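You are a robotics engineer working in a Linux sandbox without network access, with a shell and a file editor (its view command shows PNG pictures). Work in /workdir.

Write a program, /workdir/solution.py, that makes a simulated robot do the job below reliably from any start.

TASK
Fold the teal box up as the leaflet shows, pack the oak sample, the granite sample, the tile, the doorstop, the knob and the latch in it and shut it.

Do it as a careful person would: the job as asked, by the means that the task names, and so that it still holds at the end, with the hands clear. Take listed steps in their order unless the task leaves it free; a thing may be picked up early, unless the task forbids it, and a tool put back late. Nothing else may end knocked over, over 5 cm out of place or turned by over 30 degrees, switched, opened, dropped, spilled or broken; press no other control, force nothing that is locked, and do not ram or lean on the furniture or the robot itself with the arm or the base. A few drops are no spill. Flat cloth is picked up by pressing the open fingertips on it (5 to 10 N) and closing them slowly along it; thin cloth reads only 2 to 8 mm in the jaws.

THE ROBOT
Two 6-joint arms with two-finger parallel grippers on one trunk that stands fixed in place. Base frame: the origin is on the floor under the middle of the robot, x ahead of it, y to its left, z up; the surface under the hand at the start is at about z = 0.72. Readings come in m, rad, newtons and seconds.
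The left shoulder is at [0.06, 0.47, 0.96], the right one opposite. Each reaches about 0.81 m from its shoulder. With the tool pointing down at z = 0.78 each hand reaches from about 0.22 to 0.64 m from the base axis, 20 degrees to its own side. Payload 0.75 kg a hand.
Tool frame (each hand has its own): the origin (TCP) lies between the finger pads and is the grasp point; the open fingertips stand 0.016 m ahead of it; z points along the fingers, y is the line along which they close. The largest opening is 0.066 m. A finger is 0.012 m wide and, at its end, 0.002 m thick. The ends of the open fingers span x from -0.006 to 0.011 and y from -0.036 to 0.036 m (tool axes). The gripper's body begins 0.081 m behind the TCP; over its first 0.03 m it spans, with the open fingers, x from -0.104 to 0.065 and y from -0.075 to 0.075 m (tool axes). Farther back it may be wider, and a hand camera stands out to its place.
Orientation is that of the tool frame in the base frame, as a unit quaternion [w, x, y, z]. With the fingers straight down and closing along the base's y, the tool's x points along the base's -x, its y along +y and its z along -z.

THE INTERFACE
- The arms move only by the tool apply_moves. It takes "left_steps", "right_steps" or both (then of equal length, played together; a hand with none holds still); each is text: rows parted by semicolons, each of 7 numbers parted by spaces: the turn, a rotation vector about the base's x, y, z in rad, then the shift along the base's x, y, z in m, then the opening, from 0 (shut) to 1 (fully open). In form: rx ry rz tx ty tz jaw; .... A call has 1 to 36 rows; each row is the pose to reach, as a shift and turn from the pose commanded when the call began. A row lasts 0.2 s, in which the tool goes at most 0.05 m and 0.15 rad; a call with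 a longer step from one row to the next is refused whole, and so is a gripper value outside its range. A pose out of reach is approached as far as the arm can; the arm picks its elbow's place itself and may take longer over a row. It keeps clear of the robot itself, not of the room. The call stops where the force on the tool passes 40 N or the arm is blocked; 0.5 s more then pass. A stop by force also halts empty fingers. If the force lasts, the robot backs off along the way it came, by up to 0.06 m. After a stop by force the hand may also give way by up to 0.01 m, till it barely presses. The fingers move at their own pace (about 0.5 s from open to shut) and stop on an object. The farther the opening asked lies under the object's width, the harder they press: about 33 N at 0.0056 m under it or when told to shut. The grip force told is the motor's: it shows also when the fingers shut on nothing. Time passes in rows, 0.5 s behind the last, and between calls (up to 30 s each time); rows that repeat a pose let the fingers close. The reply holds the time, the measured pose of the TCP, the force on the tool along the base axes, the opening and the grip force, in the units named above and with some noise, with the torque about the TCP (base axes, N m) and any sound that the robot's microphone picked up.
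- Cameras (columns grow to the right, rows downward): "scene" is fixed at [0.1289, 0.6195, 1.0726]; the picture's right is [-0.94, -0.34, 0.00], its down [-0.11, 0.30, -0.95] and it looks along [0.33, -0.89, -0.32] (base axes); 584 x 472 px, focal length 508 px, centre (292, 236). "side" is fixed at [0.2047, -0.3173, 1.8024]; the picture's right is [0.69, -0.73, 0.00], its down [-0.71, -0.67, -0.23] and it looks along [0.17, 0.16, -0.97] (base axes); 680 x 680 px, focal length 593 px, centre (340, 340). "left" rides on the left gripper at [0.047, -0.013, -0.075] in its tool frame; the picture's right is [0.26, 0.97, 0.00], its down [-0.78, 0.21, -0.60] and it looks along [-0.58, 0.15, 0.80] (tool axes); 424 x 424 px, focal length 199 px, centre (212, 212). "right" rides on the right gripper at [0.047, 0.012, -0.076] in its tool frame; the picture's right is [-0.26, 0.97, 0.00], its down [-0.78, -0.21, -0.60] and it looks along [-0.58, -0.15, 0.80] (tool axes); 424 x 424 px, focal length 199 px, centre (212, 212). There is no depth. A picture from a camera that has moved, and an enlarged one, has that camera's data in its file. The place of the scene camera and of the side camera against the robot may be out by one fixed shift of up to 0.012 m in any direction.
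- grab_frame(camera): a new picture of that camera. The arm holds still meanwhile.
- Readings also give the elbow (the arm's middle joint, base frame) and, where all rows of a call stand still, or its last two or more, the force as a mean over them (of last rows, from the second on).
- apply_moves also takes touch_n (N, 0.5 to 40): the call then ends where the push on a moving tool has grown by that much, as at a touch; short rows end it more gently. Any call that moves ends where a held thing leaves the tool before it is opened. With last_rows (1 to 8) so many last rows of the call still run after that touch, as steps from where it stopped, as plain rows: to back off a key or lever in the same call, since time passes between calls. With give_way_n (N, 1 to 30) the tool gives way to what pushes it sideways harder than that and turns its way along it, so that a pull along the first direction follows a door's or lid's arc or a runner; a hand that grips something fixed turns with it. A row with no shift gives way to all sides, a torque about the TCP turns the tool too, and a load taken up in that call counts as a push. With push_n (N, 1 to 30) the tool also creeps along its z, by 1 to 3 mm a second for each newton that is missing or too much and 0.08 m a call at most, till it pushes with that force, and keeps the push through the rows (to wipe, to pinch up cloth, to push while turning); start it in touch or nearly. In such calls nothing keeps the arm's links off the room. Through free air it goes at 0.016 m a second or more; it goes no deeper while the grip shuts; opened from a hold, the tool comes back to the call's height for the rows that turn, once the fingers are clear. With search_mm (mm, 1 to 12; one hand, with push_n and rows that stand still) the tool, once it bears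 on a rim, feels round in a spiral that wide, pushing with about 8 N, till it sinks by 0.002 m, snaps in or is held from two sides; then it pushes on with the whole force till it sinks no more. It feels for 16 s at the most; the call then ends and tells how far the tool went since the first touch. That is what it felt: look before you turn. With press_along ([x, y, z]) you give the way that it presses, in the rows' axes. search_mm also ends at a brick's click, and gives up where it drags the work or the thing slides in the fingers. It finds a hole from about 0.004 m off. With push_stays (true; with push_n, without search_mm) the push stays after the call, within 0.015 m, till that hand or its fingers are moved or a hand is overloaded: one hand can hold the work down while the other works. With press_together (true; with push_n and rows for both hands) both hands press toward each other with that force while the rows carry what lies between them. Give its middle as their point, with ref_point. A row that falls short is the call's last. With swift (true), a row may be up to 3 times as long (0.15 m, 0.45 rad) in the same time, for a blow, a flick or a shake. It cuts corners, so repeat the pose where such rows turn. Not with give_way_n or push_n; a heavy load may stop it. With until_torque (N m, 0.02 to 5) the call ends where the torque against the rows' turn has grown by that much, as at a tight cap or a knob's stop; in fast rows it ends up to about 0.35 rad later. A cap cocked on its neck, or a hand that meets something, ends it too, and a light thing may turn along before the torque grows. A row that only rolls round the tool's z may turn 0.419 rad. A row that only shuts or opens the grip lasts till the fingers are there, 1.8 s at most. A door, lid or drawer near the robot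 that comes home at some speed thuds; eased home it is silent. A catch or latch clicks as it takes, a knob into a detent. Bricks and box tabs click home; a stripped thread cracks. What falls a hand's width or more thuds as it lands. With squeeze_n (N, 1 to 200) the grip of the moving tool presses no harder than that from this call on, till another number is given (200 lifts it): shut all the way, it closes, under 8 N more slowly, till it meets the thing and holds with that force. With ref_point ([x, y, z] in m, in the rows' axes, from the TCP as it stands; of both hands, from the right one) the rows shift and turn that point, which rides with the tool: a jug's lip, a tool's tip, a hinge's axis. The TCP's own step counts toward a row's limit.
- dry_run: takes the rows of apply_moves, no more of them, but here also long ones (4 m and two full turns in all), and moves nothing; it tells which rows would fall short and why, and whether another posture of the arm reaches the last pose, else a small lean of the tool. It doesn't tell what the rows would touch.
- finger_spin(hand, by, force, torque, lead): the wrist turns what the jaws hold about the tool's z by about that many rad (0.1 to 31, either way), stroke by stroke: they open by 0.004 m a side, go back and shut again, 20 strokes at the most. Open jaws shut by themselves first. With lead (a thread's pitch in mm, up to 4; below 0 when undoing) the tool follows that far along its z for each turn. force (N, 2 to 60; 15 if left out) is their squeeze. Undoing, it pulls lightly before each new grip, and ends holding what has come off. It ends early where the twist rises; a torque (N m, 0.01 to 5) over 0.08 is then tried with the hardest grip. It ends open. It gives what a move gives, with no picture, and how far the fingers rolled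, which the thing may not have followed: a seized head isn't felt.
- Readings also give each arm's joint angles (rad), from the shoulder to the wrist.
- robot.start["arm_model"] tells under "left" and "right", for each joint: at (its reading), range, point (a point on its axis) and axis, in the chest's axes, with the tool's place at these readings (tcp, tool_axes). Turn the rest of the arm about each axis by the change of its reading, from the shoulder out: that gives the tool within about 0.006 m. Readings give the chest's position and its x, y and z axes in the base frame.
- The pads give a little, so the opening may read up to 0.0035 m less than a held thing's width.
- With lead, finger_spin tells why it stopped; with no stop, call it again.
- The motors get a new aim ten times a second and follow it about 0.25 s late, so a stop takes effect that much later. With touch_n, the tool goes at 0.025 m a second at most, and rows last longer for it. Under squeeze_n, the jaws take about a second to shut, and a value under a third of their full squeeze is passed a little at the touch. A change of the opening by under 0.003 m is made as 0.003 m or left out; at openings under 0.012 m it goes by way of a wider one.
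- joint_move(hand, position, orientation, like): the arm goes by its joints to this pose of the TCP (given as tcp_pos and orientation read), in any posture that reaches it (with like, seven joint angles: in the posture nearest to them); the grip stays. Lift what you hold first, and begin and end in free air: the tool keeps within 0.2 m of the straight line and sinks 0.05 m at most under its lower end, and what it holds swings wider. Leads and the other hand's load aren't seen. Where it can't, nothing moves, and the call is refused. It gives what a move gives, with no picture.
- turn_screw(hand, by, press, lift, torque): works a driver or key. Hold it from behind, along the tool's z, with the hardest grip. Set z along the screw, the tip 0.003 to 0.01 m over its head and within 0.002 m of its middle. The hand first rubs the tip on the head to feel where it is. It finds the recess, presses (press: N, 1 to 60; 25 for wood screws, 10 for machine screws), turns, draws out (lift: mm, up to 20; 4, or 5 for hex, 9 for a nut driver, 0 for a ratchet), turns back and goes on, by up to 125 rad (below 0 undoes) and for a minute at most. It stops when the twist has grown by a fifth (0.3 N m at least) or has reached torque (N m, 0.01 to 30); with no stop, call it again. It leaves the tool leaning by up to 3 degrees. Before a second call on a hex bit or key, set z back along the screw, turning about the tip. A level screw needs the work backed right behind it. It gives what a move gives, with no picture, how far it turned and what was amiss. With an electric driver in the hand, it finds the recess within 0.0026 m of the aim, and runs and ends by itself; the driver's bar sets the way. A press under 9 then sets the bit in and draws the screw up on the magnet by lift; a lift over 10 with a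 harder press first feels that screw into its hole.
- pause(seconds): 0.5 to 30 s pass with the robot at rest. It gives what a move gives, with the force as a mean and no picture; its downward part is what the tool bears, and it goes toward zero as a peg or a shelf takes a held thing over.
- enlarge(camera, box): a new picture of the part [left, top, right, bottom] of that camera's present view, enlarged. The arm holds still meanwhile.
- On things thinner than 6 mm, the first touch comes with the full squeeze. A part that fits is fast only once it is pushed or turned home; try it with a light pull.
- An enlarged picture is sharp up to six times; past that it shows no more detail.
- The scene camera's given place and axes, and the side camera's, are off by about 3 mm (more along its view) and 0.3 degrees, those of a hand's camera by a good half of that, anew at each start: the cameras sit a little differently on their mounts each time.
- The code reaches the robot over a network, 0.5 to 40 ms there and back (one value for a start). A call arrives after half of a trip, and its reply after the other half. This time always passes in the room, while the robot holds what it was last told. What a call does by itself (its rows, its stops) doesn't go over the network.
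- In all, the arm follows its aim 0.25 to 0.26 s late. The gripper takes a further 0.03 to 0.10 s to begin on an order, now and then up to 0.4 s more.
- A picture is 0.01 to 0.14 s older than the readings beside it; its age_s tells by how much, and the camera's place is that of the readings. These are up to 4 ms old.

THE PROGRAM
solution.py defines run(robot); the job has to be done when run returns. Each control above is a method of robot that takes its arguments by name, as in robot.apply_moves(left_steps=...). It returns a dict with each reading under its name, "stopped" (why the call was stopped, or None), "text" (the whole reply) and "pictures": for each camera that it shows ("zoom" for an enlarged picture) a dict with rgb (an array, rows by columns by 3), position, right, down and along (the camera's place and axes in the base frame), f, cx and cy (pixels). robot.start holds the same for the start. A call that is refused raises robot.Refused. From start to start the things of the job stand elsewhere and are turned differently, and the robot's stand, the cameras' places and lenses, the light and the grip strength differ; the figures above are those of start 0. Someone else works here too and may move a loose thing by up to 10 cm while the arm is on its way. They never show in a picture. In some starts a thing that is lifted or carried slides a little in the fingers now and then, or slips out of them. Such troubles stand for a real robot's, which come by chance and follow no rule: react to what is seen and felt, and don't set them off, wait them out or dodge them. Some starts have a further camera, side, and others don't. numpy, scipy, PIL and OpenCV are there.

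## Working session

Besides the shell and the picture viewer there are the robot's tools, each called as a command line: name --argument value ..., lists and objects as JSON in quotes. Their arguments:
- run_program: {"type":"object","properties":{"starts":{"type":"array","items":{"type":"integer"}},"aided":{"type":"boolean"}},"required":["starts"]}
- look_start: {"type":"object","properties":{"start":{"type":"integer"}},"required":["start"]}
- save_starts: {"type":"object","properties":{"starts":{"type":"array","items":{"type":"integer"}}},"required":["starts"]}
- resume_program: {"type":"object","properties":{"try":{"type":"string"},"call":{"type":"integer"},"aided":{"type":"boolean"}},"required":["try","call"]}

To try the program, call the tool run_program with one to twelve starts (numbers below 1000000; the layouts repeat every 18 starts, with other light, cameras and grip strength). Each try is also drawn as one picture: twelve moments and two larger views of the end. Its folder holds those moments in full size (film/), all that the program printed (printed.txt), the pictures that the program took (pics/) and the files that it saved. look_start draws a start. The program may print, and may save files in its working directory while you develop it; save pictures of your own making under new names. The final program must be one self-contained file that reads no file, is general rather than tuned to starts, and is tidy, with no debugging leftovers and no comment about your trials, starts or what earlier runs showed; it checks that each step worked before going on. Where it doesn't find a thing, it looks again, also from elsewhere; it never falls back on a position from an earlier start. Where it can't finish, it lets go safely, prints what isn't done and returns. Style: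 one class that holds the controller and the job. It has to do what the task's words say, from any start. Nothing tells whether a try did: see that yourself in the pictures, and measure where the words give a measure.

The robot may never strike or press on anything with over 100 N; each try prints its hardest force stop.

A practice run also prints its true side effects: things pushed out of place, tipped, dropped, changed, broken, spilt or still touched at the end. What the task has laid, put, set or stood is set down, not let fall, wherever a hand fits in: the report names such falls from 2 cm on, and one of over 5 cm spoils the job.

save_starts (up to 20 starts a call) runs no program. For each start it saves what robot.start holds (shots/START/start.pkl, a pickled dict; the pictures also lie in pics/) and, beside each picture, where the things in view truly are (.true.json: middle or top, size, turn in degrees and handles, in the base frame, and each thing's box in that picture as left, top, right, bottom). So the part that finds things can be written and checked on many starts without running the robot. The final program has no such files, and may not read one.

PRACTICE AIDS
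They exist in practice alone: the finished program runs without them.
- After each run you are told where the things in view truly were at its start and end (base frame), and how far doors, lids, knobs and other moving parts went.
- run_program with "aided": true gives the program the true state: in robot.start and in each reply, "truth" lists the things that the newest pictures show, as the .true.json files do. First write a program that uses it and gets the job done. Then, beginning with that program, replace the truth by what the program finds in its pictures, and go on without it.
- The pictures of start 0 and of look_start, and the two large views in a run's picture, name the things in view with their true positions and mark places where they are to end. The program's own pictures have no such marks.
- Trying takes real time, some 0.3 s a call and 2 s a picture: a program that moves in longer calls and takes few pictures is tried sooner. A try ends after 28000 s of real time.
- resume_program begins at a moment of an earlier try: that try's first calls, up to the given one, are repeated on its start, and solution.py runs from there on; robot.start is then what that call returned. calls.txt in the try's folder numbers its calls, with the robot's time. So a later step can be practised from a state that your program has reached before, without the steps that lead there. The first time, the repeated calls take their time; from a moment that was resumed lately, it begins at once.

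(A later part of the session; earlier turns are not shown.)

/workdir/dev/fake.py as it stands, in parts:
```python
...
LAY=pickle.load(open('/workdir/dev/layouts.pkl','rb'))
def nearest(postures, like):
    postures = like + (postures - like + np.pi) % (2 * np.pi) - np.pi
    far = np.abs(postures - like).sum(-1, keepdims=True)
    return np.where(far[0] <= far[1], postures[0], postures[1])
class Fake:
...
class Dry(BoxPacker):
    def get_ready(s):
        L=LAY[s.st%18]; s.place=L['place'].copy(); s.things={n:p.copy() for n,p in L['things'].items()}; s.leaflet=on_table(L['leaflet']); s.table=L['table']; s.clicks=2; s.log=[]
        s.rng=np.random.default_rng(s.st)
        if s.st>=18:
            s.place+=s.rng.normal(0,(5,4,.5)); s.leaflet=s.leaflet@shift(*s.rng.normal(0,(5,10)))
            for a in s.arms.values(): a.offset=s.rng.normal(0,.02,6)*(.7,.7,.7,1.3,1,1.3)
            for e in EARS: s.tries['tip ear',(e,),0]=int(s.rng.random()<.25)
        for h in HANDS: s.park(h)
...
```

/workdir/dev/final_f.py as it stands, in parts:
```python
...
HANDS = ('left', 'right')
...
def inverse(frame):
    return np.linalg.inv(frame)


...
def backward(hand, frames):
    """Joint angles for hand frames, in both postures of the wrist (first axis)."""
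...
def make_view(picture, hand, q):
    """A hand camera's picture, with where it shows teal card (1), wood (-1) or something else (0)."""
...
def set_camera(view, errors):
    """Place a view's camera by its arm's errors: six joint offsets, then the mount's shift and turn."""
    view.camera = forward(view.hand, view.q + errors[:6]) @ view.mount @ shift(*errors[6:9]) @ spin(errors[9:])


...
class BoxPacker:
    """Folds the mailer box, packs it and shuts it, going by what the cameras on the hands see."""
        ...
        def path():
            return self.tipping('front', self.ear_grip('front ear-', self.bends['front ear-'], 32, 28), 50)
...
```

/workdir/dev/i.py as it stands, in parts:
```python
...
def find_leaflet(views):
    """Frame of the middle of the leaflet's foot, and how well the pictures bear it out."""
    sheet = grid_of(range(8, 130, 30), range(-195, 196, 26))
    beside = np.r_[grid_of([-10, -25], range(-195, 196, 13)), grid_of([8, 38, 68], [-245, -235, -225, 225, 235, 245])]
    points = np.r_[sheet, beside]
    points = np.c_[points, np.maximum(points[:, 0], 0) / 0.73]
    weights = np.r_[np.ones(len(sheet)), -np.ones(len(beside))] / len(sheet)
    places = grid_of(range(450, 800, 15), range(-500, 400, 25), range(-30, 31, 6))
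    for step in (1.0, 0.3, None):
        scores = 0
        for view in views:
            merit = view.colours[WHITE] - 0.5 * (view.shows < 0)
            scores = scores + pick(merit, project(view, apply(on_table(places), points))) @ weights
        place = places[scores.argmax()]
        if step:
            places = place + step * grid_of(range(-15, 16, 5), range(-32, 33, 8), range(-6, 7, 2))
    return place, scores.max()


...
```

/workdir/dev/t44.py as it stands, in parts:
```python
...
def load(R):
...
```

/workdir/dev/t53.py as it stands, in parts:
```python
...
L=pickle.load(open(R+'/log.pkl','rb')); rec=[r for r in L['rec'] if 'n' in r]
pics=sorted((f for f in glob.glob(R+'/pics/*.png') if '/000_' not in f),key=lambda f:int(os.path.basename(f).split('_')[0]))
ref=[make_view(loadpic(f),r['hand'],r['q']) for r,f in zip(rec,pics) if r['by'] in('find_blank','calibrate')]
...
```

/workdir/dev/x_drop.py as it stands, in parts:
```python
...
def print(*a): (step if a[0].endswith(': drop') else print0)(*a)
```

View /tmp/a.png

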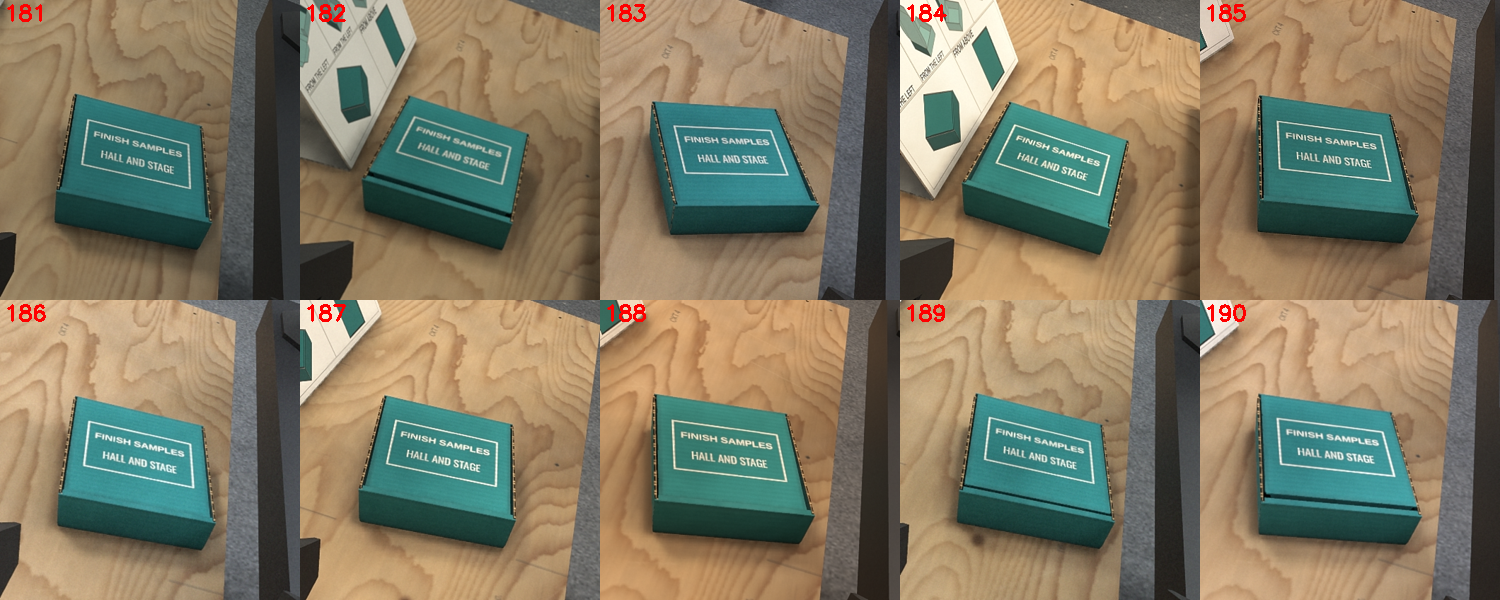

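run_program --starts '[191,192,193,194,195,196,197,198]'

```text
start 191: the program ran to its end; ended at 1481 s after 748 calls; force stops 0; side effects: none; picture: runs/114_start191/film.png
truly, at the start (base frame, m): teal box middle [0.365, -0.251, 0.721], turned 151.0 degrees; oak sample middle [0.39, 0.074, 0.729], turned 87.0 degrees; teal box inside top [0.364, -0.253, 0.723], turned 151.0 degrees; granite sample middle [0.578, -0.038, 0.729], turned -91.0 degrees; tile middle [0.417, 0.19, 0.729], turned -106.0 degrees; doorstop middle [0.28, 0.011, 0.731], turned 17.0 degrees; knob middle [0.53, 0.16, 0.731], turned 85.0 degrees; latch middle [0.268, 0.098, 0.73], turned 92.0 degrees; teal box right front ear middle [0.32, -0.081, 0.721], turned to -0.0 degrees (shut 90.0, open 0.0); teal box right side middle [0.259, -0.193, 0.721], turned to 0.0 degrees (shut 90.0, open 0.0); teal box front wall middle [0.426, -0.14, 0.721], turned to -0.0 degrees (shut 90.0, open 0.0); teal box wall top middle [0.439, -0.116, 0.721], turned to -0.0 degrees (shut 90.0, open 0.0); teal box inner wall middle [0.452, -0.092, 0.721], turned to 0.0 degrees (shut 90.0, open 0.0); teal box left front ear middle [0.532, -0.197, 0.721], turned to -0.0 degrees (shut 90.0, open 0.0); teal box right back ear middle [0.199, -0.303, 0.721], turned to 0.0 degrees (shut 90.0, open 0.0); teal box left side middle [0.472, -0.309, 0.721], turned to 0.0 degrees (shut 90.0, open 0.0)
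truly, at the end (base frame, m): teal box middle [0.406, -0.159, 0.721], turned -177.0 degrees; oak sample middle [0.355, -0.12, 0.732], turned -88.0 degrees; teal box inside top [0.406, -0.161, 0.723], turned -177.0 degrees; granite sample middle [0.36, -0.216, 0.732], turned -84.0 degrees; tile middle [0.454, -0.114, 0.732], turned 92.0 degrees; doorstop middle [0.459, -0.213, 0.734], turned -116.0 degrees; knob middle [0.459, -0.169, 0.734], turned -4.0 degrees; latch middle [0.406, -0.157, 0.733], turned -88.0 degrees; teal box back wall middle [0.411, -0.261, 0.746], turned to 90.1 degrees (shut 90.0, open 0.0); teal box left back ear middle [0.48, -0.254, 0.746], turned to 89.7 degrees (shut 90.0, open 0.0); teal box right lid wing middle [0.314, -0.166, 0.748], turned to 89.7 degrees (shut 90.0, open 0.0); teal box lid middle [0.406, -0.164, 0.767], turned to 91.9 degrees (shut 90.0, open 0.0); teal box right side middle [0.309, -0.164, 0.746], turned to 89.4 degrees (shut 90.0, open 0.0); teal box left lid wing middle [0.498, -0.157, 0.748], turned to 88.5 degrees (shut 90.0, open 0.0); teal box left side middle [0.502, -0.155, 0.746], turned to 89.4 degrees (shut 90.0, open 0.0)
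truly, parts that move: teal box right front ear turns from 90 (shut) to 0 (open) degrees: -0 at the start, -6.7 to 157.8 on the way, 89.6 at the end; teal box right side turns from 90 (shut) to 0 (open) degrees: 0 at the start, -0.1 to 138.6 on the way, 89.4 at the end; teal box front wall turns from 90 (shut) to 0 (open) degrees: -0 at the start, -0.6 to 91.4 on the way, 89.4 at the end; teal box wall top turns from 90 (shut) to 0 (open) degrees: -0 at the start, -0.2 to 100.4 on the way, 89.4 at the end; teal box inner wall turns from 90 (shut) to 0 (open) degrees: 0 at the start, 0 to 109 on the way, 89.7 at the end; teal box left front ear turns from 90 (shut) to 0 (open) degrees: -0 at the start, -8.3 to 157.9 on the way, 89.6 at the end; teal box right back ear turns from 90 (shut) to 0 (open) degrees: 0 at the start, -6.4 to 157.9 on the way, 89.7 at the end; teal box left side turns from 90 (shut) to 0 (open) degrees: 0 at the start, -0.1 to 140 on the way, 89.4 at the end
roll in did not work: the doorstop is not where it was
The box is folded, packed and shut.

start 192: the program ran to its end; ended at 1514 s after 782 calls; force stops 1, the hardest at 40 N; side effects: none; picture: runs/114_start192/film.png
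truly, at the start (base frame, m): teal box middle [0.439, -0.276, 0.721], turned 171.0 degrees; oak sample middle [0.517, -0.016, 0.729], turned 8.0 degrees; teal box inside top [0.439, -0.278, 0.723], turned 171.0 degrees; granite sample middle [0.381, 0.088, 0.729], turned 100.0 degrees; tile middle [0.59, 0.135, 0.729], turned 67.0 degrees; doorstop middle [0.272, 0.023, 0.731], turned -35.0 degrees; knob middle [0.4, 0.257, 0.731], turned 57.0 degrees; latch middle [0.299, 0.173, 0.73], turned 3.0 degrees; teal box front wall middle [0.46, -0.152, 0.721], turned to -0.0 degrees (shut 90.0, open 0.0); teal box left side middle [0.559, -0.296, 0.721], turned to 0.0 degrees (shut 90.0, open 0.0); teal box wall top middle [0.464, -0.124, 0.721], turned to -0.0 degrees (shut 90.0, open 0.0); teal box right side middle [0.32, -0.257, 0.721], turned to 0.0 degrees (shut 90.0, open 0.0); teal box back wall middle [0.419, -0.401, 0.721], turned to -0.0 degrees (shut 90.0, open 0.0); teal box left front ear middle [0.579, -0.17, 0.721], turned to -0.0 degrees (shut 90.0, open 0.0); teal box inner wall middle [0.469, -0.097, 0.721], turned to 0.0 degrees (shut 90.0, open 0.0); teal box right front ear middle [0.34, -0.131, 0.721], turned to -0.0 degrees (shut 90.0, open 0.0)
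truly, at the end (base frame, m): teal box middle [0.354, -0.133, 0.721], turned -175.0 degrees; oak sample middle [0.313, -0.19, 0.732], turned 96.0 degrees; teal box inside top [0.354, -0.135, 0.723], turned -175.0 degrees; granite sample middle [0.299, -0.096, 0.732], turned -84.0 degrees; tile middle [0.396, -0.083, 0.732], turned 91.0 degrees; doorstop middle [0.412, -0.187, 0.734], turned -119.0 degrees; knob middle [0.407, -0.142, 0.734], turned 153.0 degrees; latch middle [0.354, -0.138, 0.733], turned 96.0 degrees; teal box right back ear middle [0.294, -0.237, 0.746], turned to 89.7 degrees (shut 90.0, open 0.0); teal box back wall middle [0.363, -0.234, 0.746], turned to 90.2 degrees (shut 90.0, open 0.0); teal box lid middle [0.354, -0.138, 0.767], turned to 91.8 degrees (shut 90.0, open 0.0); teal box right lid wing middle [0.262, -0.144, 0.748], turned to 89.4 degrees (shut 90.0, open 0.0); teal box right side middle [0.258, -0.142, 0.746], turned to 89.4 degrees (shut 90.0, open 0.0); teal box left lid wing middle [0.446, -0.126, 0.748], turned to 89.7 degrees (shut 90.0, open 0.0); teal box left side middle [0.45, -0.124, 0.746], turned to 89.4 degrees (shut 90.0, open 0.0)
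truly, parts that move: teal box front wall turns from 90 (shut) to 0 (open) degrees: -0 at the start, -1.3 to 90.5 on the way, 89.4 at the end; teal box left side turns from 90 (shut) to 0 (open) degrees: 0 at the start, -0.1 to 140.2 on the way, 89.4 at the end; teal box wall top turns from 90 (shut) to 0 (open) degrees: -0 at the start, -0.1 to 103.9 on the way, 89.7 at the end; teal box right side turns from 90 (shut) to 0 (open) degrees: 0 at the start, -0.1 to 139.2 on the way, 89.4 at the end; teal box back wall turns from 90 (shut) to 0 (open) degrees: -0 at the start, -1 to 90.2 on the way, 90.2 at the end; teal box left front ear turns from 90 (shut) to 0 (open) degrees: -0 at the start, -8.8 to 157.8 on the way, 89.6 at the end; teal box inner wall turns from 90 (shut) to 0 (open) degrees: 0 at the start, -0.4 to 109.1 on the way, 89.5 at the end; teal box right front ear turns from 90 (shut) to 0 (open) degrees: -0 at the start, -7.8 to 158 on the way, 89.6 at the end
roll in did not work: stopped in row 1 (left hand): the held thing left the tool; the commanded pose is now the measured one
pack did not work: the left hand holds 0.0 mm
The box is folded, packed and shut.

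start 193: the program ran to its end; ended at 1473 s after 765 calls; force stops 0; side effects: none; picture: runs/114_start193/film.png
truly, at the start (base frame, m): teal box middle [0.326, -0.14, 0.721], turned 173.0 degrees; oak sample middle [0.314, 0.245, 0.729], turned -37.0 degrees; teal box inside top [0.326, -0.141, 0.723], turned 173.0 degrees; granite sample middle [0.413, 0.164, 0.729], turned 97.0 degrees; tile middle [0.571, 0.258, 0.729], turned 13.0 degrees; doorstop middle [0.332, 0.104, 0.731], turned -41.0 degrees; knob middle [0.638, 0.171, 0.731], turned -11.0 degrees; latch middle [0.508, 0.18, 0.73], turned -174.0 degrees; teal box front wall middle [0.341, -0.014, 0.721], turned to -0.0 degrees (shut 90.0, open 0.0); teal box right side middle [0.206, -0.125, 0.721], turned to 0.0 degrees (shut 90.0, open 0.0); teal box right front ear middle [0.221, 0.001, 0.721], turned to -0.0 degrees (shut 90.0, open 0.0); teal box wall top middle [0.344, 0.014, 0.721], turned to -0.0 degrees (shut 90.0, open 0.0); teal box inner wall middle [0.347, 0.041, 0.721], turned to 0.0 degrees (shut 90.0, open 0.0); teal box left side middle [0.446, -0.154, 0.721], turned to 0.0 degrees (shut 90.0, open 0.0); teal box left front ear middle [0.461, -0.027, 0.721], turned to -0.0 degrees (shut 90.0, open 0.0); teal box back wall middle [0.311, -0.265, 0.721], turned to -0.0 degrees (shut 90.0, open 0.0)
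truly, at the end (base frame, m): teal box middle [0.363, -0.101, 0.721], turned -163.0 degrees; oak sample middle [0.334, -0.171, 0.732], turned 106.0 degrees; teal box inside top [0.364, -0.102, 0.723], turned -163.0 degrees; granite sample middle [0.397, -0.043, 0.732], turned 107.0 degrees; tile middle [0.302, -0.073, 0.732], turned 106.0 degrees; doorstop middle [0.431, -0.14, 0.734], turned -164.0 degrees; knob middle [0.415, -0.093, 0.734], turned 6.0 degrees; latch middle [0.366, -0.11, 0.733], turned 106.0 degrees; teal box right back ear middle [0.327, -0.215, 0.746], turned to 89.5 degrees (shut 90.0, open 0.0); teal box back wall middle [0.394, -0.199, 0.746], turned to 87.4 degrees (shut 90.0, open 0.0); teal box right lid wing middle [0.276, -0.132, 0.752], turned to 89.0 degrees (shut 90.0, open 0.0); teal box left back ear middle [0.459, -0.174, 0.746], turned to 89.5 degrees (shut 90.0, open 0.0); teal box right side middle [0.271, -0.129, 0.746], turned to 89.4 degrees (shut 90.0, open 0.0); teal box lid middle [0.366, -0.107, 0.771], turned to 92.3 degrees (shut 90.0, open 0.0)
truly, parts that move: teal box front wall turns from 90 (shut) to 0 (open) degrees: -0 at the start, -0.5 to 90.9 on the way, 89.4 at the end; teal box right side turns from 90 (shut) to 0 (open) degrees: 0 at the start, -0.7 to 138.7 on the way, 89.4 at the end; teal box right front ear turns from 90 (shut) to 0 (open) degrees: -0 at the start, -6.4 to 157 on the way, 89.6 at the end; teal box wall top turns from 90 (shut) to 0 (open) degrees: -0 at the start, -0.2 to 97.9 on the way, 89.1 at the end; teal box inner wall turns from 90 (shut) to 0 (open) degrees: 0 at the start, -0.9 to 108.8 on the way, 90 at the end; teal box left side turns from 90 (shut) to 0 (open) degrees: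 0 at the start, 0 to 139.7 on the way, 89.1 at the end; teal box left front ear turns from 90 (shut) to 0 (open) degrees: -0 at the start, -7.7 to 158.3 on the way, 89.6 at the end; teal box back wall turns from 90 (shut) to 0 (open) degrees: -0 at the start, -1 to 87.4 on the way, 87.4 at the end
pack did not work: the left hand holds 0.0 mm
The box is folded, packed and shut.

start 194: the program ran to its end; ended at 1513 s after 800 calls; force stops 0; side effects: none; picture: runs/114_start194/film.png
truly, at the start (base frame, m): teal box middle [0.434, -0.181, 0.721], turned 165.0 degrees; oak sample middle [0.413, 0.267, 0.729], turned -163.0 degrees; teal box inside top [0.433, -0.183, 0.723], turned 165.0 degrees; granite sample middle [0.392, 0.109, 0.729], turned -40.0 degrees; tile middle [0.658, 0.203, 0.729], turned -133.0 degrees; doorstop middle [0.255, 0.069, 0.731], turned -8.0 degrees; knob middle [0.419, 0.196, 0.731], turned -73.0 degrees; latch middle [0.272, 0.233, 0.73], turned 16.0 degrees; teal box right side middle [0.316, -0.15, 0.721], turned to 0.0 degrees (shut 90.0, open 0.0); teal box right front ear middle [0.349, -0.027, 0.721], turned to -0.0 degrees (shut 90.0, open 0.0); teal box front wall middle [0.466, -0.059, 0.721], turned to -0.0 degrees (shut 90.0, open 0.0); teal box wall top middle [0.473, -0.032, 0.721], turned to -0.0 degrees (shut 90.0, open 0.0); teal box right back ear middle [0.285, -0.272, 0.721], turned to 0.0 degrees (shut 90.0, open 0.0); teal box inner wall middle [0.48, -0.005, 0.721], turned to 0.0 degrees (shut 90.0, open 0.0); teal box back wall middle [0.402, -0.303, 0.721], turned to -0.0 degrees (shut 90.0, open 0.0); teal box left side middle [0.551, -0.212, 0.721], turned to 0.0 degrees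 (shut 90.0, open 0.0)
truly, at the end (base frame, m): teal box middle [0.339, -0.101, 0.721], turned -172.0 degrees; oak sample middle [0.383, -0.051, 0.732], turned 98.0 degrees; teal box inside top [0.34, -0.103, 0.723], turned -172.0 degrees; granite sample middle [0.287, -0.066, 0.732], turned 98.0 degrees; tile middle [0.32, -0.17, 0.732], turned -172.0 degrees; doorstop middle [0.397, -0.155, 0.734], turned 11.0 degrees; knob middle [0.389, -0.106, 0.734], turned 52.0 degrees; latch middle [0.327, -0.123, 0.733], turned 9.0 degrees; teal box right back ear middle [0.285, -0.208, 0.746], turned to 90.1 degrees (shut 90.0, open 0.0); teal box back wall middle [0.354, -0.203, 0.746], turned to 87.4 degrees (shut 90.0, open 0.0); teal box left back ear middle [0.422, -0.188, 0.746], turned to 90.0 degrees (shut 90.0, open 0.0); teal box lid middle [0.34, -0.108, 0.772], turned to 91.8 degrees (shut 90.0, open 0.0); teal box right lid wing middle [0.249, -0.118, 0.753], turned to 89.3 degrees (shut 90.0, open 0.0); teal box right side middle [0.244, -0.115, 0.746], turned to 89.4 degrees (shut 90.0, open 0.0)
truly, parts that move: teal box right side turns from 90 (shut) to 0 (open) degrees: 0 at the start, -0.5 to 138.5 on the way, 89.4 at the end; teal box right front ear turns from 90 (shut) to 0 (open) degrees: -0 at the start, -5.9 to 156.7 on the way, 89.6 at the end; teal box front wall turns from 90 (shut) to 0 (open) degrees: -0 at the start, -0.7 to 90.5 on the way, 89.4 at the end; teal box wall top turns from 90 (shut) to 0 (open) degrees: -0 at the start, -0.1 to 101 on the way, 88.6 at the end; teal box right back ear turns from 90 (shut) to 0 (open) degrees: 0 at the start, -6.5 to 157.8 on the way, 90.1 at the end; teal box inner wall turns from 90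 (shut) to 0 (open) degrees: 0 at the start, 0 to 108.7 on the way, 90.5 at the end; teal box back wall turns from 90 (shut) to 0 (open) degrees: -0 at the start, -0.9 to 87.4 on the way, 87.4 at the end; teal box left side turns from 90 (shut) to 0 (open) degrees: 0 at the start, -0.2 to 139.5 on the way, 89.1 at the end
pack did not work: the right hand holds 0.0 mm
The box is folded, packed and shut.

start 195: the program ran to its end; ended at 554 s after 266 calls; force stops 0; side effects: none; picture: runs/114_start195/film.png
truly, at the start (base frame, m): teal box middle [0.31, -0.242, 0.721], turned 179.0 degrees; oak sample middle [0.21, 0.167, 0.729], turned 132.0 degrees; teal box inside top [0.31, -0.243, 0.723], turned 179.0 degrees; granite sample middle [0.458, 0.076, 0.729], turned -84.0 degrees; tile middle [0.44, -0.022, 0.729], turned -170.0 degrees; doorstop middle [0.232, 0.008, 0.731], turned -86.0 degrees; knob middle [0.569, 0.003, 0.731], turned -165.0 degrees; latch middle [0.503, -0.203, 0.73], turned 68.0 degrees; teal box left side middle [0.431, -0.244, 0.721], turned to 0.0 degrees (shut 90.0, open 0.0); teal box left back ear middle [0.428, -0.37, 0.721], turned to 0.0 degrees (shut 90.0, open 0.0); teal box back wall middle [0.307, -0.368, 0.721], turned to -0.0 degrees (shut 90.0, open 0.0); teal box inner wall middle [0.314, -0.06, 0.721], turned to 0.0 degrees (shut 90.0, open 0.0); teal box left front ear middle [0.434, -0.117, 0.721], turned to -0.0 degrees (shut 90.0, open 0.0); teal box front wall middle [0.312, -0.116, 0.721], turned to -0.0 degrees (shut 90.0, open 0.0); teal box wall top middle [0.313, -0.088, 0.721], turned to -0.0 degrees (shut 90.0, open 0.0); teal box right side middle [0.189, -0.239, 0.721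], turned to 0.0 degrees (shut 90.0, open 0.0)
truly, at the end (base frame, m): teal box middle [0.403, -0.444, 0.722], turned 164.0 degrees; oak sample middle [0.21, 0.167, 0.729], turned 132.0 degrees; teal box inside top [0.402, -0.446, 0.723], turned 164.0 degrees; granite sample middle [0.32, 0.117, 0.729], turned 0.0 degrees; tile middle [0.443, 0.157, 0.729], turned -34.0 degrees; doorstop middle [0.232, 0.008, 0.731], turned -86.0 degrees; knob middle [0.4, 0.121, 0.731], turned 119.0 degrees; latch middle [0.28, 0.202, 0.73], turned 90.0 degrees; teal box right side middle [0.289, -0.411, 0.733], turned to 27.7 degrees (shut 90.0, open 0.0); teal box right front ear middle [0.329, -0.292, 0.742], turned to 21.4 degrees (shut 90.0, open 0.0); teal box right back ear middle [0.254, -0.532, 0.733], turned to 0.8 degrees (shut 90.0, open 0.0); teal box back wall middle [0.367, -0.565, 0.722], turned to 0.0 degrees (shut 90.0, open 0.0); teal box left side middle [0.499, -0.473, 0.746], turned to 80.6 degrees (shut 90.0, open 0.0); teal box front wall middle [0.438, -0.323, 0.722], turned to -0.0 degrees (shut 90.0, open 0.0); teal box wall top middle [0.446, -0.296, 0.722], turned to 0.5 degrees (shut 90.0, open 0.0); teal box left back ear middle [0.464, -0.593, 0.746], turned to -1.0 degrees (shut 90.0, open 0.0)
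truly, parts that move: teal box left side turns from 90 (shut) to 0 (open) degrees: 0 at the start, -0.4 to 140.2 on the way, 80.6 at the end; teal box left back ear turns from 90 (shut) to 0 (open) degrees: 0 at the start, -9 to 0.4 on the way, -1 at the end; teal box back wall turns from 90 (shut) to 0 (open) degrees: -0 at the start, -0.1 to 0.1 on the way, 0 at the end; teal box inner wall turns from 90 (shut) to 0 (open) degrees: 0 at the start, 0 to 1.3 on the way, 1.2 at the end; teal box left front ear turns from 90 (shut) to 0 (open) degrees: -0 at the start, -10.6 to 51.1 on the way, -1.6 at the end; teal box front wall turns from 90 (shut) to 0 (open) degrees: -0 at the start, -0 to 0.3 on the way, -0 at the end; teal box wall top turns from 90 (shut) to 0 (open) degrees: -0 at the start, -0 to 0.5 on the way, 0.5 at the end; teal box right side turns from 90 (shut) to 0 (open) degrees: 0 at the start, -0.1 to 55.8 on the way, 27.7 at the end
stand side did not work: there is no room for the right hand
stand side did not work: there is no room for the right hand
stand side did not work: there is no room for the right hand
stand side did not work: there is no room for the right hand
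stand side did not work: there is no room for the right hand
stand side did not work: there is no room for the right hand
stand side did not work: there is no room for the right hand
stand side did not work: there is no room for the right hand
stand side did not work: there is no room for the right hand
stand side did not work: there is no room for the right hand
stand side did not work: there is no room for the right hand
stand side did not work: there is no room for the right hand
stand side did not work: there is no room for the right hand
Not done (stand side keeps failing): the box is neither folded up nor shut; not packed: oak sample, granite sample, tile, doorstop, knob, latch.

start 196: the program ran to its end; ended at 1362 s after 690 calls; force stops 0; side effects: none; picture: runs/114_start196/film.png
truly, at the start (base frame, m): teal box middle [0.396, -0.306, 0.721], turned -173.0 degrees; oak sample middle [0.448, 0.24, 0.729], turned -105.0 degrees; teal box inside top [0.396, -0.308, 0.723], turned -173.0 degrees; granite sample middle [0.538, 0.023, 0.729], turned 152.0 degrees; tile middle [0.602, 0.108, 0.729], turned 159.0 degrees; doorstop middle [0.269, 0.156, 0.731], turned -161.0 degrees; knob middle [0.438, 0.008, 0.731], turned 64.0 degrees; latch middle [0.454, 0.1, 0.73], turned -173.0 degrees; teal box wall top middle [0.378, -0.153, 0.721], turned to -0.0 degrees (shut 90.0, open 0.0); teal box inner wall middle [0.375, -0.126, 0.721], turned to 0.0 degrees (shut 90.0, open 0.0); teal box front wall middle [0.382, -0.181, 0.721], turned to -0.0 degrees (shut 90.0, open 0.0); teal box right front ear middle [0.261, -0.193, 0.721], turned to -0.0 degrees (shut 90.0, open 0.0); teal box right side middle [0.276, -0.32, 0.721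], turned to 0.0 degrees (shut 90.0, open 0.0); teal box left front ear middle [0.502, -0.166, 0.721], turned to -0.0 degrees (shut 90.0, open 0.0); teal box left side middle [0.516, -0.292, 0.721], turned to 0.0 degrees (shut 90.0, open 0.0); teal box back wall middle [0.41, -0.432, 0.721], turned to -0.0 degrees (shut 90.0, open 0.0)
truly, at the end (base frame, m): teal box middle [0.374, -0.119, 0.721], turned -171.0 degrees; oak sample middle [0.416, -0.069, 0.732], turned 100.0 degrees; teal box inside top [0.374, -0.121, 0.723], turned -171.0 degrees; granite sample middle [0.334, -0.178, 0.732], turned 98.0 degrees; tile middle [0.32, -0.088, 0.732], turned 99.0 degrees; doorstop middle [0.435, -0.172, 0.734], turned -31.0 degrees; knob middle [0.429, -0.127, 0.734], turned -127.0 degrees; latch middle [0.377, -0.121, 0.733], turned 100.0 degrees; teal box right back ear middle [0.321, -0.227, 0.746], turned to 89.7 degrees (shut 90.0, open 0.0); teal box back wall middle [0.39, -0.219, 0.746], turned to 90.1 degrees (shut 90.0, open 0.0); teal box left back ear middle [0.457, -0.205, 0.746], turned to 89.7 degrees (shut 90.0, open 0.0); teal box right lid wing middle [0.283, -0.136, 0.748], turned to 89.2 degrees (shut 90.0, open 0.0); teal box lid middle [0.374, -0.124, 0.767], turned to 91.8 degrees (shut 90.0, open 0.0); teal box right side middle [0.278, -0.134, 0.746], turned to 89.4 degrees (shut 90.0, open 0.0)
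truly, parts that move: teal box wall top turns from 90 (shut) to 0 (open) degrees: -0 at the start, -0.2 to 102.2 on the way, 88.5 at the end; teal box inner wall turns from 90 (shut) to 0 (open) degrees: 0 at the start, 0 to 110.1 on the way, 90.7 at the end; teal box front wall turns from 90 (shut) to 0 (open) degrees: -0 at the start, -0.3 to 90.8 on the way, 89.4 at the end; teal box right front ear turns from 90 (shut) to 0 (open) degrees: -0 at the start, -5.2 to 157.9 on the way, 89.6 at the end; teal box right side turns from 90 (shut) to 0 (open) degrees: 0 at the start, 0 to 137.9 on the way, 89.4 at the end; teal box left front ear turns from 90 (shut) to 0 (open) degrees: -0 at the start, -7.3 to 156.7 on the way, 89.6 at the end; teal box left side turns from 90 (shut) to 0 (open) degrees: 0 at the start, 0 to 139 on the way, 89.1 at the end; teal box back wall turns from 90 (shut) to 0 (open) degrees: -0 at the start, -1.1 to 90.1 on the way, 90.1 at the end
The box is folded, packed and shut.

start 197: the program ran to its end; ended at 1576 s after 828 calls; force stops 0; side effects: none; picture: runs/114_start197/film.png
truly, at the start (base frame, m): teal box middle [0.519, -0.284, 0.721], turned 178.0 degrees; oak sample middle [0.415, -0.027, 0.729], turned 165.0 degrees; teal box inside top [0.519, -0.286, 0.723], turned 178.0 degrees; granite sample middle [0.42, 0.156, 0.729], turned -56.0 degrees; tile middle [0.591, 0.223, 0.729], turned 135.0 degrees; doorstop middle [0.422, 0.05, 0.731], turned 51.0 degrees; knob middle [0.64, 0.118, 0.731], turned 144.0 degrees; latch middle [0.532, 0.132, 0.73], turned -165.0 degrees; teal box right front ear middle [0.403, -0.151, 0.721], turned to -0.0 degrees (shut 90.0, open 0.0); teal box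 right side middle [0.398, -0.279, 0.721], turned to 0.0 degrees (shut 90.0, open 0.0); teal box front wall middle [0.524, -0.158, 0.721], turned to 0.0 degrees (shut 90.0, open 0.0); teal box wall top middle [0.525, -0.13, 0.721], turned to 0.0 degrees (shut 90.0, open 0.0); teal box inner wall middle [0.526, -0.102, 0.721], turned to 0.0 degrees (shut 90.0, open 0.0); teal box right back ear middle [0.393, -0.404, 0.722], turned to 0.0 degrees (shut 90.0, open 0.0); teal box left front ear middle [0.645, -0.162, 0.722], turned to 0.0 degrees (shut 90.0, open 0.0); teal box back wall middle [0.514, -0.41, 0.721], turned to -0.0 degrees (shut 90.0, open 0.0)
truly, at the end (base frame, m): teal box middle [0.404, -0.162, 0.721], turned -179.0 degrees; oak sample middle [0.355, -0.213, 0.732], turned 92.0 degrees; teal box inside top [0.404, -0.164, 0.723], turned -179.0 degrees; granite sample middle [0.45, -0.118, 0.732], turned -88.0 degrees; tile middle [0.352, -0.123, 0.732], turned 92.0 degrees; doorstop middle [0.455, -0.216, 0.734], turned 155.0 degrees; knob middle [0.456, -0.175, 0.734], turned 95.0 degrees; latch middle [0.406, -0.165, 0.733], turned -87.0 degrees; teal box right back ear middle [0.337, -0.262, 0.746], turned to 89.8 degrees (shut 90.0, open 0.0); teal box back wall middle [0.407, -0.263, 0.746], turned to 90.3 degrees (shut 90.0, open 0.0); teal box left back ear middle [0.476, -0.258, 0.746], turned to 89.8 degrees (shut 90.0, open 0.0); teal box lid middle [0.404, -0.167, 0.767], turned to 91.6 degrees (shut 90.0, open 0.0); teal box right lid wing middle [0.312, -0.166, 0.748], turned to 88.9 degrees (shut 90.0, open 0.0); teal box right side middle [0.307, -0.164, 0.746], turned to 89.4 degrees (shut 90.0, open 0.0); teal box left lid wing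 middle [0.497, -0.162, 0.748], turned to 88.5 degrees (shut 90.0, open 0.0); teal box left side middle [0.501, -0.159, 0.746], turned to 89.4 degrees (shut 90.0, open 0.0)
truly, parts that move: teal box right front ear turns from 90 (shut) to 0 (open) degrees: -0 at the start, -5.4 to 157.3 on the way, 89.6 at the end; teal box right side turns from 90 (shut) to 0 (open) degrees: 0 at the start, -0.3 to 138 on the way, 89.4 at the end; teal box front wall turns from 90 (shut) to 0 (open) degrees: 0 at the start, -4.2 to 90.6 on the way, 89.4 at the end; teal box wall top turns from 90 (shut) to 0 (open) degrees: 0 at the start, -0.1 to 105.1 on the way, 89.8 at the end; teal box inner wall turns from 90 (shut) to 0 (open) degrees: 0 at the start, 0 to 109 on the way, 89.4 at the end; teal box right back ear turns from 90 (shut) to 0 (open) degrees: 0 at the start, -5.4 to 158.3 on the way, 89.8 at the end; teal box left front ear turns from 90 (shut) to 0 (open) degrees: 0 at the start, -6.8 to 160.1 on the way, 89.6 at the end; teal box back wall turns from 90 (shut) to 0 (open) degrees: -0 at the start, -0.9 to 90.3 on the way, 90.3 at the end
turn ears did not work: the right hand met something on its way
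The box is folded, packed and shut.

start 198: the program ran to its end; ended at 1423 s after 707 calls; force stops 0; side effects: none; picture: runs/114_start198/film.png
truly, at the start (base frame, m): teal box middle [0.379, -0.295, 0.721], turned 168.0 degrees; oak sample middle [0.353, 0.124, 0.729], turned -48.0 degrees; teal box inside top [0.378, -0.296, 0.723], turned 168.0 degrees; granite sample middle [0.447, 0.144, 0.729], turned -120.0 degrees; tile middle [0.473, 0.002, 0.729], turned -15.0 degrees; doorstop middle [0.322, -0.051, 0.731], turned 122.0 degrees; knob middle [0.556, -0.05, 0.731], turned 93.0 degrees; latch middle [0.618, 0.115, 0.73], turned -141.0 degrees; teal box right front ear middle [0.287, -0.145, 0.721], turned to -0.0 degrees (shut 90.0, open 0.0); teal box front wall middle [0.405, -0.171, 0.721], turned to -0.0 degrees (shut 90.0, open 0.0); teal box wall top middle [0.411, -0.144, 0.721], turned to -0.0 degrees (shut 90.0, open 0.0); teal box inner wall middle [0.417, -0.117, 0.721], turned to 0.0 degrees (shut 90.0, open 0.0); teal box right side middle [0.26, -0.269, 0.721], turned to 0.0 degrees (shut 90.0, open 0.0); teal box left front ear middle [0.524, -0.196, 0.721], turned to -0.0 degrees (shut 90.0, open 0.0); teal box left side middle [0.497, -0.32, 0.721], turned to 0.0 degrees (shut 90.0, open 0.0); teal box right back ear middle [0.234, -0.392, 0.721], turned to 0.0 degrees (shut 90.0, open 0.0)
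truly, at the end (base frame, m): teal box middle [0.343, -0.101, 0.721], turned -172.0 degrees; oak sample middle [0.3, -0.159, 0.732], turned 97.0 degrees; teal box inside top [0.343, -0.103, 0.723], turned -172.0 degrees; granite sample middle [0.287, -0.067, 0.732], turned -82.0 degrees; tile middle [0.386, -0.051, 0.732], turned 98.0 degrees; doorstop middle [0.405, -0.15, 0.734], turned -106.0 degrees; knob middle [0.403, -0.105, 0.734], turned -78.0 degrees; latch middle [0.349, -0.116, 0.733], turned 98.0 degrees; teal box right back ear middle [0.287, -0.208, 0.746], turned to 89.6 degrees (shut 90.0, open 0.0); teal box back wall middle [0.356, -0.202, 0.746], turned to 90.0 degrees (shut 90.0, open 0.0); teal box left back ear middle [0.425, -0.19, 0.746], turned to 89.6 degrees (shut 90.0, open 0.0); teal box lid middle [0.343, -0.106, 0.767], turned to 91.9 degrees (shut 90.0, open 0.0); teal box right lid wing middle [0.252, -0.116, 0.748], turned to 90.0 degrees (shut 90.0, open 0.0); teal box right side middle [0.247, -0.114, 0.746], turned to 89.4 degrees (shut 90.0, open 0.0)
truly, parts that move: teal box right front ear turns from 90 (shut) to 0 (open) degrees: -0 at the start, -7.3 to 157.3 on the way, 89.6 at the end; teal box front wall turns from 90 (shut) to 0 (open) degrees: -0 at the start, -2 to 90.8 on the way, 89.4 at the end; teal box wall top turns from 90 (shut) to 0 (open) degrees: -0 at the start, -0.2 to 100.3 on the way, 88.2 at the end; teal box inner wall turns from 90 (shut) to 0 (open) degrees: 0 at the start, 0 to 108.8 on the way, 91 at the end; teal box right side turns from 90 (shut) to 0 (open) degrees: 0 at the start, -0.4 to 139 on the way, 89.4 at the end; teal box left front ear turns from 90 (shut) to 0 (open) degrees: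 -0 at the start, -9 to 158.5 on the way, 89.6 at the end; teal box left side turns from 90 (shut) to 0 (open) degrees: 0 at the start, 0 to 139.6 on the way, 89 at the end; teal box right back ear turns from 90 (shut) to 0 (open) degrees: 0 at the start, -6.8 to 158.1 on the way, 89.6 at the end
pack did not work: the right hand holds 0.6 mm
The box is folded, packed and shut.
```

```bash
cd /workdir/dev; sed -n 1,135p j.py
```

```text
    # ------------------------------------------------------------ folding
    def take_hold(self, path, opening, hand='right'):
        """Come to the first frame of a path, look, and go on to the second; `path` gives the frames afresh."""
        self.approach(hand, path(), opening)
        self.glance(hand)
        self.move(hand, path()[:2], step=15, settle=True)
        return path()

    def hold_down(self, hand, path):
        self.approach(hand, path, 0)
        self.move(hand, shift(z=8) @ path[-1], settle=True)
        self.press(hand, path[-1], 20)

    @staticmethod
    def ear_pinch(ear, angle, width, height=0.0):
        """The inner fingertip stands just behind an ear's hinge, the outer one beyond the ear's end."""
        inward = -5 * np.sign(PANELS[ear].hinge[0, 1] * PANELS[ear].hinge[0, 3])
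        return facing(PANELS[ear].hinge @ shift(-3.2, inward, CARD / 2 + height), angle, 0, off=width / 2)

    def pinch_path(self, ear):
        return [self.ear_pinch(ear, 87.6, 63, 45)] + [self.ear_pinch(ear, angle, 60) for angle in sweep(88, 138)]

    def handiest_ear(self, ears):
        def room(ear):
            corners = apply(self.box, np.insert(PANELS[ear].outline, 2, 0, 1))
            return min(self.room('right', self.box @ self.pinch_path(ear)), within(self.table, corners).min() + 10, 30) \
                - 4 * self.tries['tip ear', (ear,), 0]
        return max(ears, key=room)

    def tip_ear(self, ear):
        """Tip a flat ear up by its end edge, so that it can be taken hold of."""
        arm = self.arms['right']
        self.make_room([('right', self.pinch_path(ear))], (ear,))
        self.approach('right', self.pinch_path(ear), OPEN)
        self.glance('right')
        level = (87.4, 88.8, 86.0, 87.4)[self.attempt % 4]  # the arm's true tilt is not known that well
        self.move('right', self.ear_pinch(ear, level, 64, 5), settle=True)
        self.move('right', self.ear_pinch(ear, level, 64), push=8)
        try:
            if self.jaws('right', 0, squeeze=7) > 52:
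                self.move('right', self.ear_pinch(ear, 93, arm.width), twist=0.5, push=16)
            for angle, push in ((102, None), (120, None), (138, None), (138, 2)):
                if arm.width > 45:
                    self.move('right', self.ear_pinch(ear, angle, arm.width), twist=2.4, push=push)
            if arm.width <= 45:
                raise Slip('the ear slid out from between the fingers')
        except Slip:  # a slanting finger that opens on the card would pierce it
            self.move('right', shift(z=16) @ self.aim('right') @ arm.roll, step=6, push=0, frame=BASE)
            raise
        self.jaws('right', arm.width + 3.5)
        self.move('right', self.ear_pinch(ear, 138, OPEN, 2), push=0)
        self.jaws('right', OPEN)
        self.move('right', [self.ear_pinch(ear, 110, OPEN, height) for height in (4, 45)])

    def ear_edges(self, ear, angle, height=0.0, outward=0.0):
        """The fingers lie against the long edges of a tipped ear, whose side wall stands at `angle`.

        They reach only a little below the ear, or a tip would wedge in the slit beside it."""
        hinge = PANELS[PANELS[ear].parent].hinge
        along = 126 * np.sign(hinge[1, 1] * PANELS[ear].hinge[1, 3])
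        height += np.clip(28 * np.tan(np.radians(self.bends[ear])) - 4.8, 4.5, 7.5) + min(angle / 12, 2.5)
        return facing(hinge @ turn('y', -angle) @ shift(25.4 + outward, along, height), 90, 0)

    @staticmethod
    def wall_path(side, first=65, top=140):
        hinge = PANELS[side].hinge
        return [facing(hinge, first, 74, off=22)] + [facing(hinge, angle, 26) for angle in sweep(first, top)]

    def raise_side(self, ear):
        """Hold a tipped ear by its edges, take the blank to where there is room, and turn the side wall up a little."""
        side, lifting = PANELS[ear].parent, [self.ear_edges(ear, angle) for angle in sweep(0, 56)]
        plan = self.plan_slide([('right', lifting), ('right', self.wall_path(side))], (), {ear: lifting[0]})
        onward = [*plan.path, *plan.path[-1] @ inverse(lifting[0]) @ lifting] if plan.route is not None else lifting
        self.take_hold(lambda: [self.ear_edges(ear, 0, 45), lifting[0], *onward], 60)
        self.grip('right', 36, 48, squeeze=25)
        if plan.route is not None:
            self.slide(plan)
        self.move('right', lifting)
        self.wait(5)
        self.move('right', [self.ear_edges(ear, angle) for angle in sweep(46, 28)])
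        self.jaws('right', 49)
        self.arms['right'].jaw = 58
        self.move('right', [self.ear_edges(ear, 28, 10, 3), self.ear_edges(ear, 28, 60, 3)], step=12)

    def take_flap(self, name, angle, length, radius, path, along=0.0):
        """Shut the jaws on a flap's faces, `radius` from its hinge; the hand may point more steeply than the flap lies."""
        hinge, slant = PANELS[name].hinge, np.radians(angle - self.bends[name])
        out = (radius - 3 * np.sin(slant)) * np.cos(slant)
        outer, inner = length * np.sin(slant) + CARD / 2, out * np.tan(slant) - CARD / 2
        off = (outer + inner) / 2
        self.take_hold(lambda: [facing(hinge, angle, reach, along, off) for reach in (length + 25, out)] + list(path),
                       max(outer - inner + 10, 26))
        self.grip('right', 1.5, 26)
        self.move('right', facing(hinge, angle, radius, along), step=6)
        if self.arms['right'].width < 1.2:
            raise Slip('the %s has slid out of the fingers' % name)

    def stand_side(self, side):
        """Bend a side wall far past upright and hold it there, so that it springs back to about upright."""
        hinge, first = PANELS[side].hinge, max(65, self.bends[side])
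        top = 140 if max(self.bends[ear] for ear in EARS if PANELS[ear].parent == side) < 50 else 92  # ears meet the floor
        path = self.wall_path(side, first, top)
        self.make_room([('right', path)])
        self.take_flap(side, first, 49, 26, path[1:])
        self.move('right', path[1:])
        self.wait(20)
        self.move('right', [facing(hinge, angle, 26) for angle in sweep(top, 82)])
        self.jaws('right', 22)
        self.move('right', facing(hinge, 82, 74))

    def ear_grip(self, ear, angle, out=42.0, depth=14.0):
        """The hand comes down along the hinge of an upright ear and has it between the fingers."""
        hinge = crease(ear, self.bends)
        up = np.sign(hinge[2, 1])
        return hinge @ turn('y', -angle) @ shift(out, up * (21.7 - depth), 0) @ turn('x', 90 * up)

    def ear_path(self, ear):
        rest = self.bends[ear]
        return [self.ear_grip(ear, rest, depth=-35)] + [self.ear_grip(ear, angle) for angle in sweep(rest, 158)]

    def turn_ears(self, *ears):
        """Turn the ears of one side wall in, while the left hand holds the front flap down."""
        tips = shift(-55 if ears[0][-1] == '+' else 55, 183, CARD) @ turn('x', -35) @ DOWN @ turn('z', 90)
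        hold = [shift(z=40) @ tips, tips]
        self.make_room([('left', hold)] + [('right', self.ear_path(ear)) for ear in ears], ('front', 'inner'))
        self.hold_down('left', hold)
        for ear in ears:
            side = PANELS[ear].parent
            path = self.take_hold(lambda: self.ear_path(ear), 24)
            self.grip('right', 1.5, 9)
            self.move('right', path[2:], twist=8)
            self.wait(15)
            self.bends[side] = 88.0  # the ear draws its wall upright, from where that springs back a little
            self.move('right', [self.ear_grip(ear, angle) for angle in sweep(146, 90)], twist=8)
```

View /workdir/runs/114_start195/film.png

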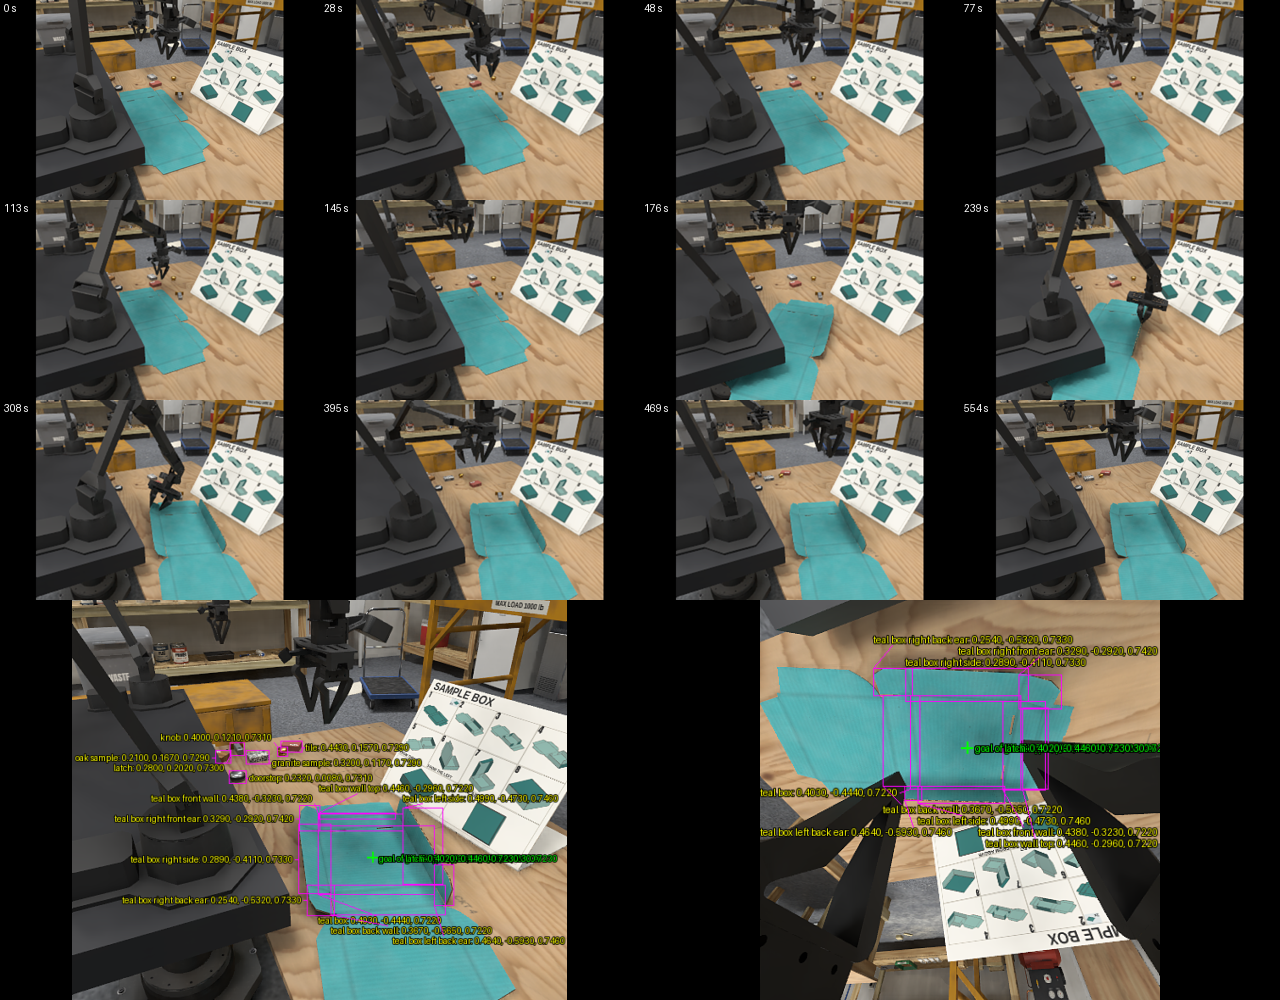

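```bash
cd /workdir/dev && cat st.py | cut -c1-200; cat > re.py.txt <<'EOF'
"""belief of a final-build run, rebuilt from its calibration pictures"""
import sys; sys.argv=sys.argv[:1]
from fake import *
from PIL import Image
import os
def loadpic(f):
    j=json.load(open(f[:-4]+'.json')); j['rgb']=np.array(Image.open(f).convert('RGB')); return j
def rebuild(R,st):
    b=BoxPacker(Fake(st)); L=LAY[st%18]
    F=sorted((f for f in glob.glob(R+'/pics/*.png') if '/000_' not in f),key=lambda f:int(os.path.basename(f).split('_')[0]))
    hands=[f.split('_')[-1][:-4] for f in F]; k=hands.index('left'); n=hands.index('right',k)
    mounts={h:make_view(b.robot.start['pictures'][h],h,b.arms[h].q).mount for h in HANDS}
    queue=list(zip(F[:n],hands))
    def view(hand,part=None):
        f,h=queue.pop(0); assert h==hand,(f,hand)
        w=make_view(loadpic(f),h,b.arms[h].q); v=make_view(loadpic(f),h,nearest(backward(h,w.camera@inverse(mounts[h])),b.arms[h].q)); set_camera(v,b.arms[h].errors); return v
    b.view=view; b.lead=lambda h,q:0; b.get_ready(); return b
EOF
mv re.py.txt rb.py; cat > t58.py <<'EOF'
from rb import *
b=rebuild('/workdir/runs/114_start195',195)
np.set_printoptions(precision=3)
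print(b.place,b.leaflet[:2,3],np.degrees(np.arctan2(b.leaflet[1,0],b.leaflet[0,0])),LAY[15]['leaflet'],b.arms['right'].errors)
pickle.dump((b.leaflet,b.table,b.things,{h:a.errors for h,a in b.arms.items()}),open('/tmp/195.pkl','wb'))
EOF
python3 t58.py
```

```text
"""st.py: load a saved state of a run into a BoxPacker without a robot"""
import pickle,base64,zlib,glob,sys,numpy as np
exec(compile(''.join(open('/workdir/dev/'+f).read() for f in 'g.py v.py w.py i.py c.py l.py j.py p.py s.py'.split()),'all','exec'))
np.set_printoptions(precision=1,suppress=True,linewidth=200)
def state(run,n):
    b=BoxPacker.__new__(BoxPacker); b.__dict__.update(pickle.loads(zlib.decompress(base64.b64decode(open(glob.glob('/workdir/runs/%s*'%run)[0]+'/state_%d.txt'%n).read())))); return b
[ 308.084 -239.273   -1.472] [ 545.  -319.4] -18.0 [ 610.  -400.     6.6] [-0.012 -0.003  0.002  0.043 -0.     0.021 -0.216  1.554 -0.66  -0.001  0.     0.001]
```

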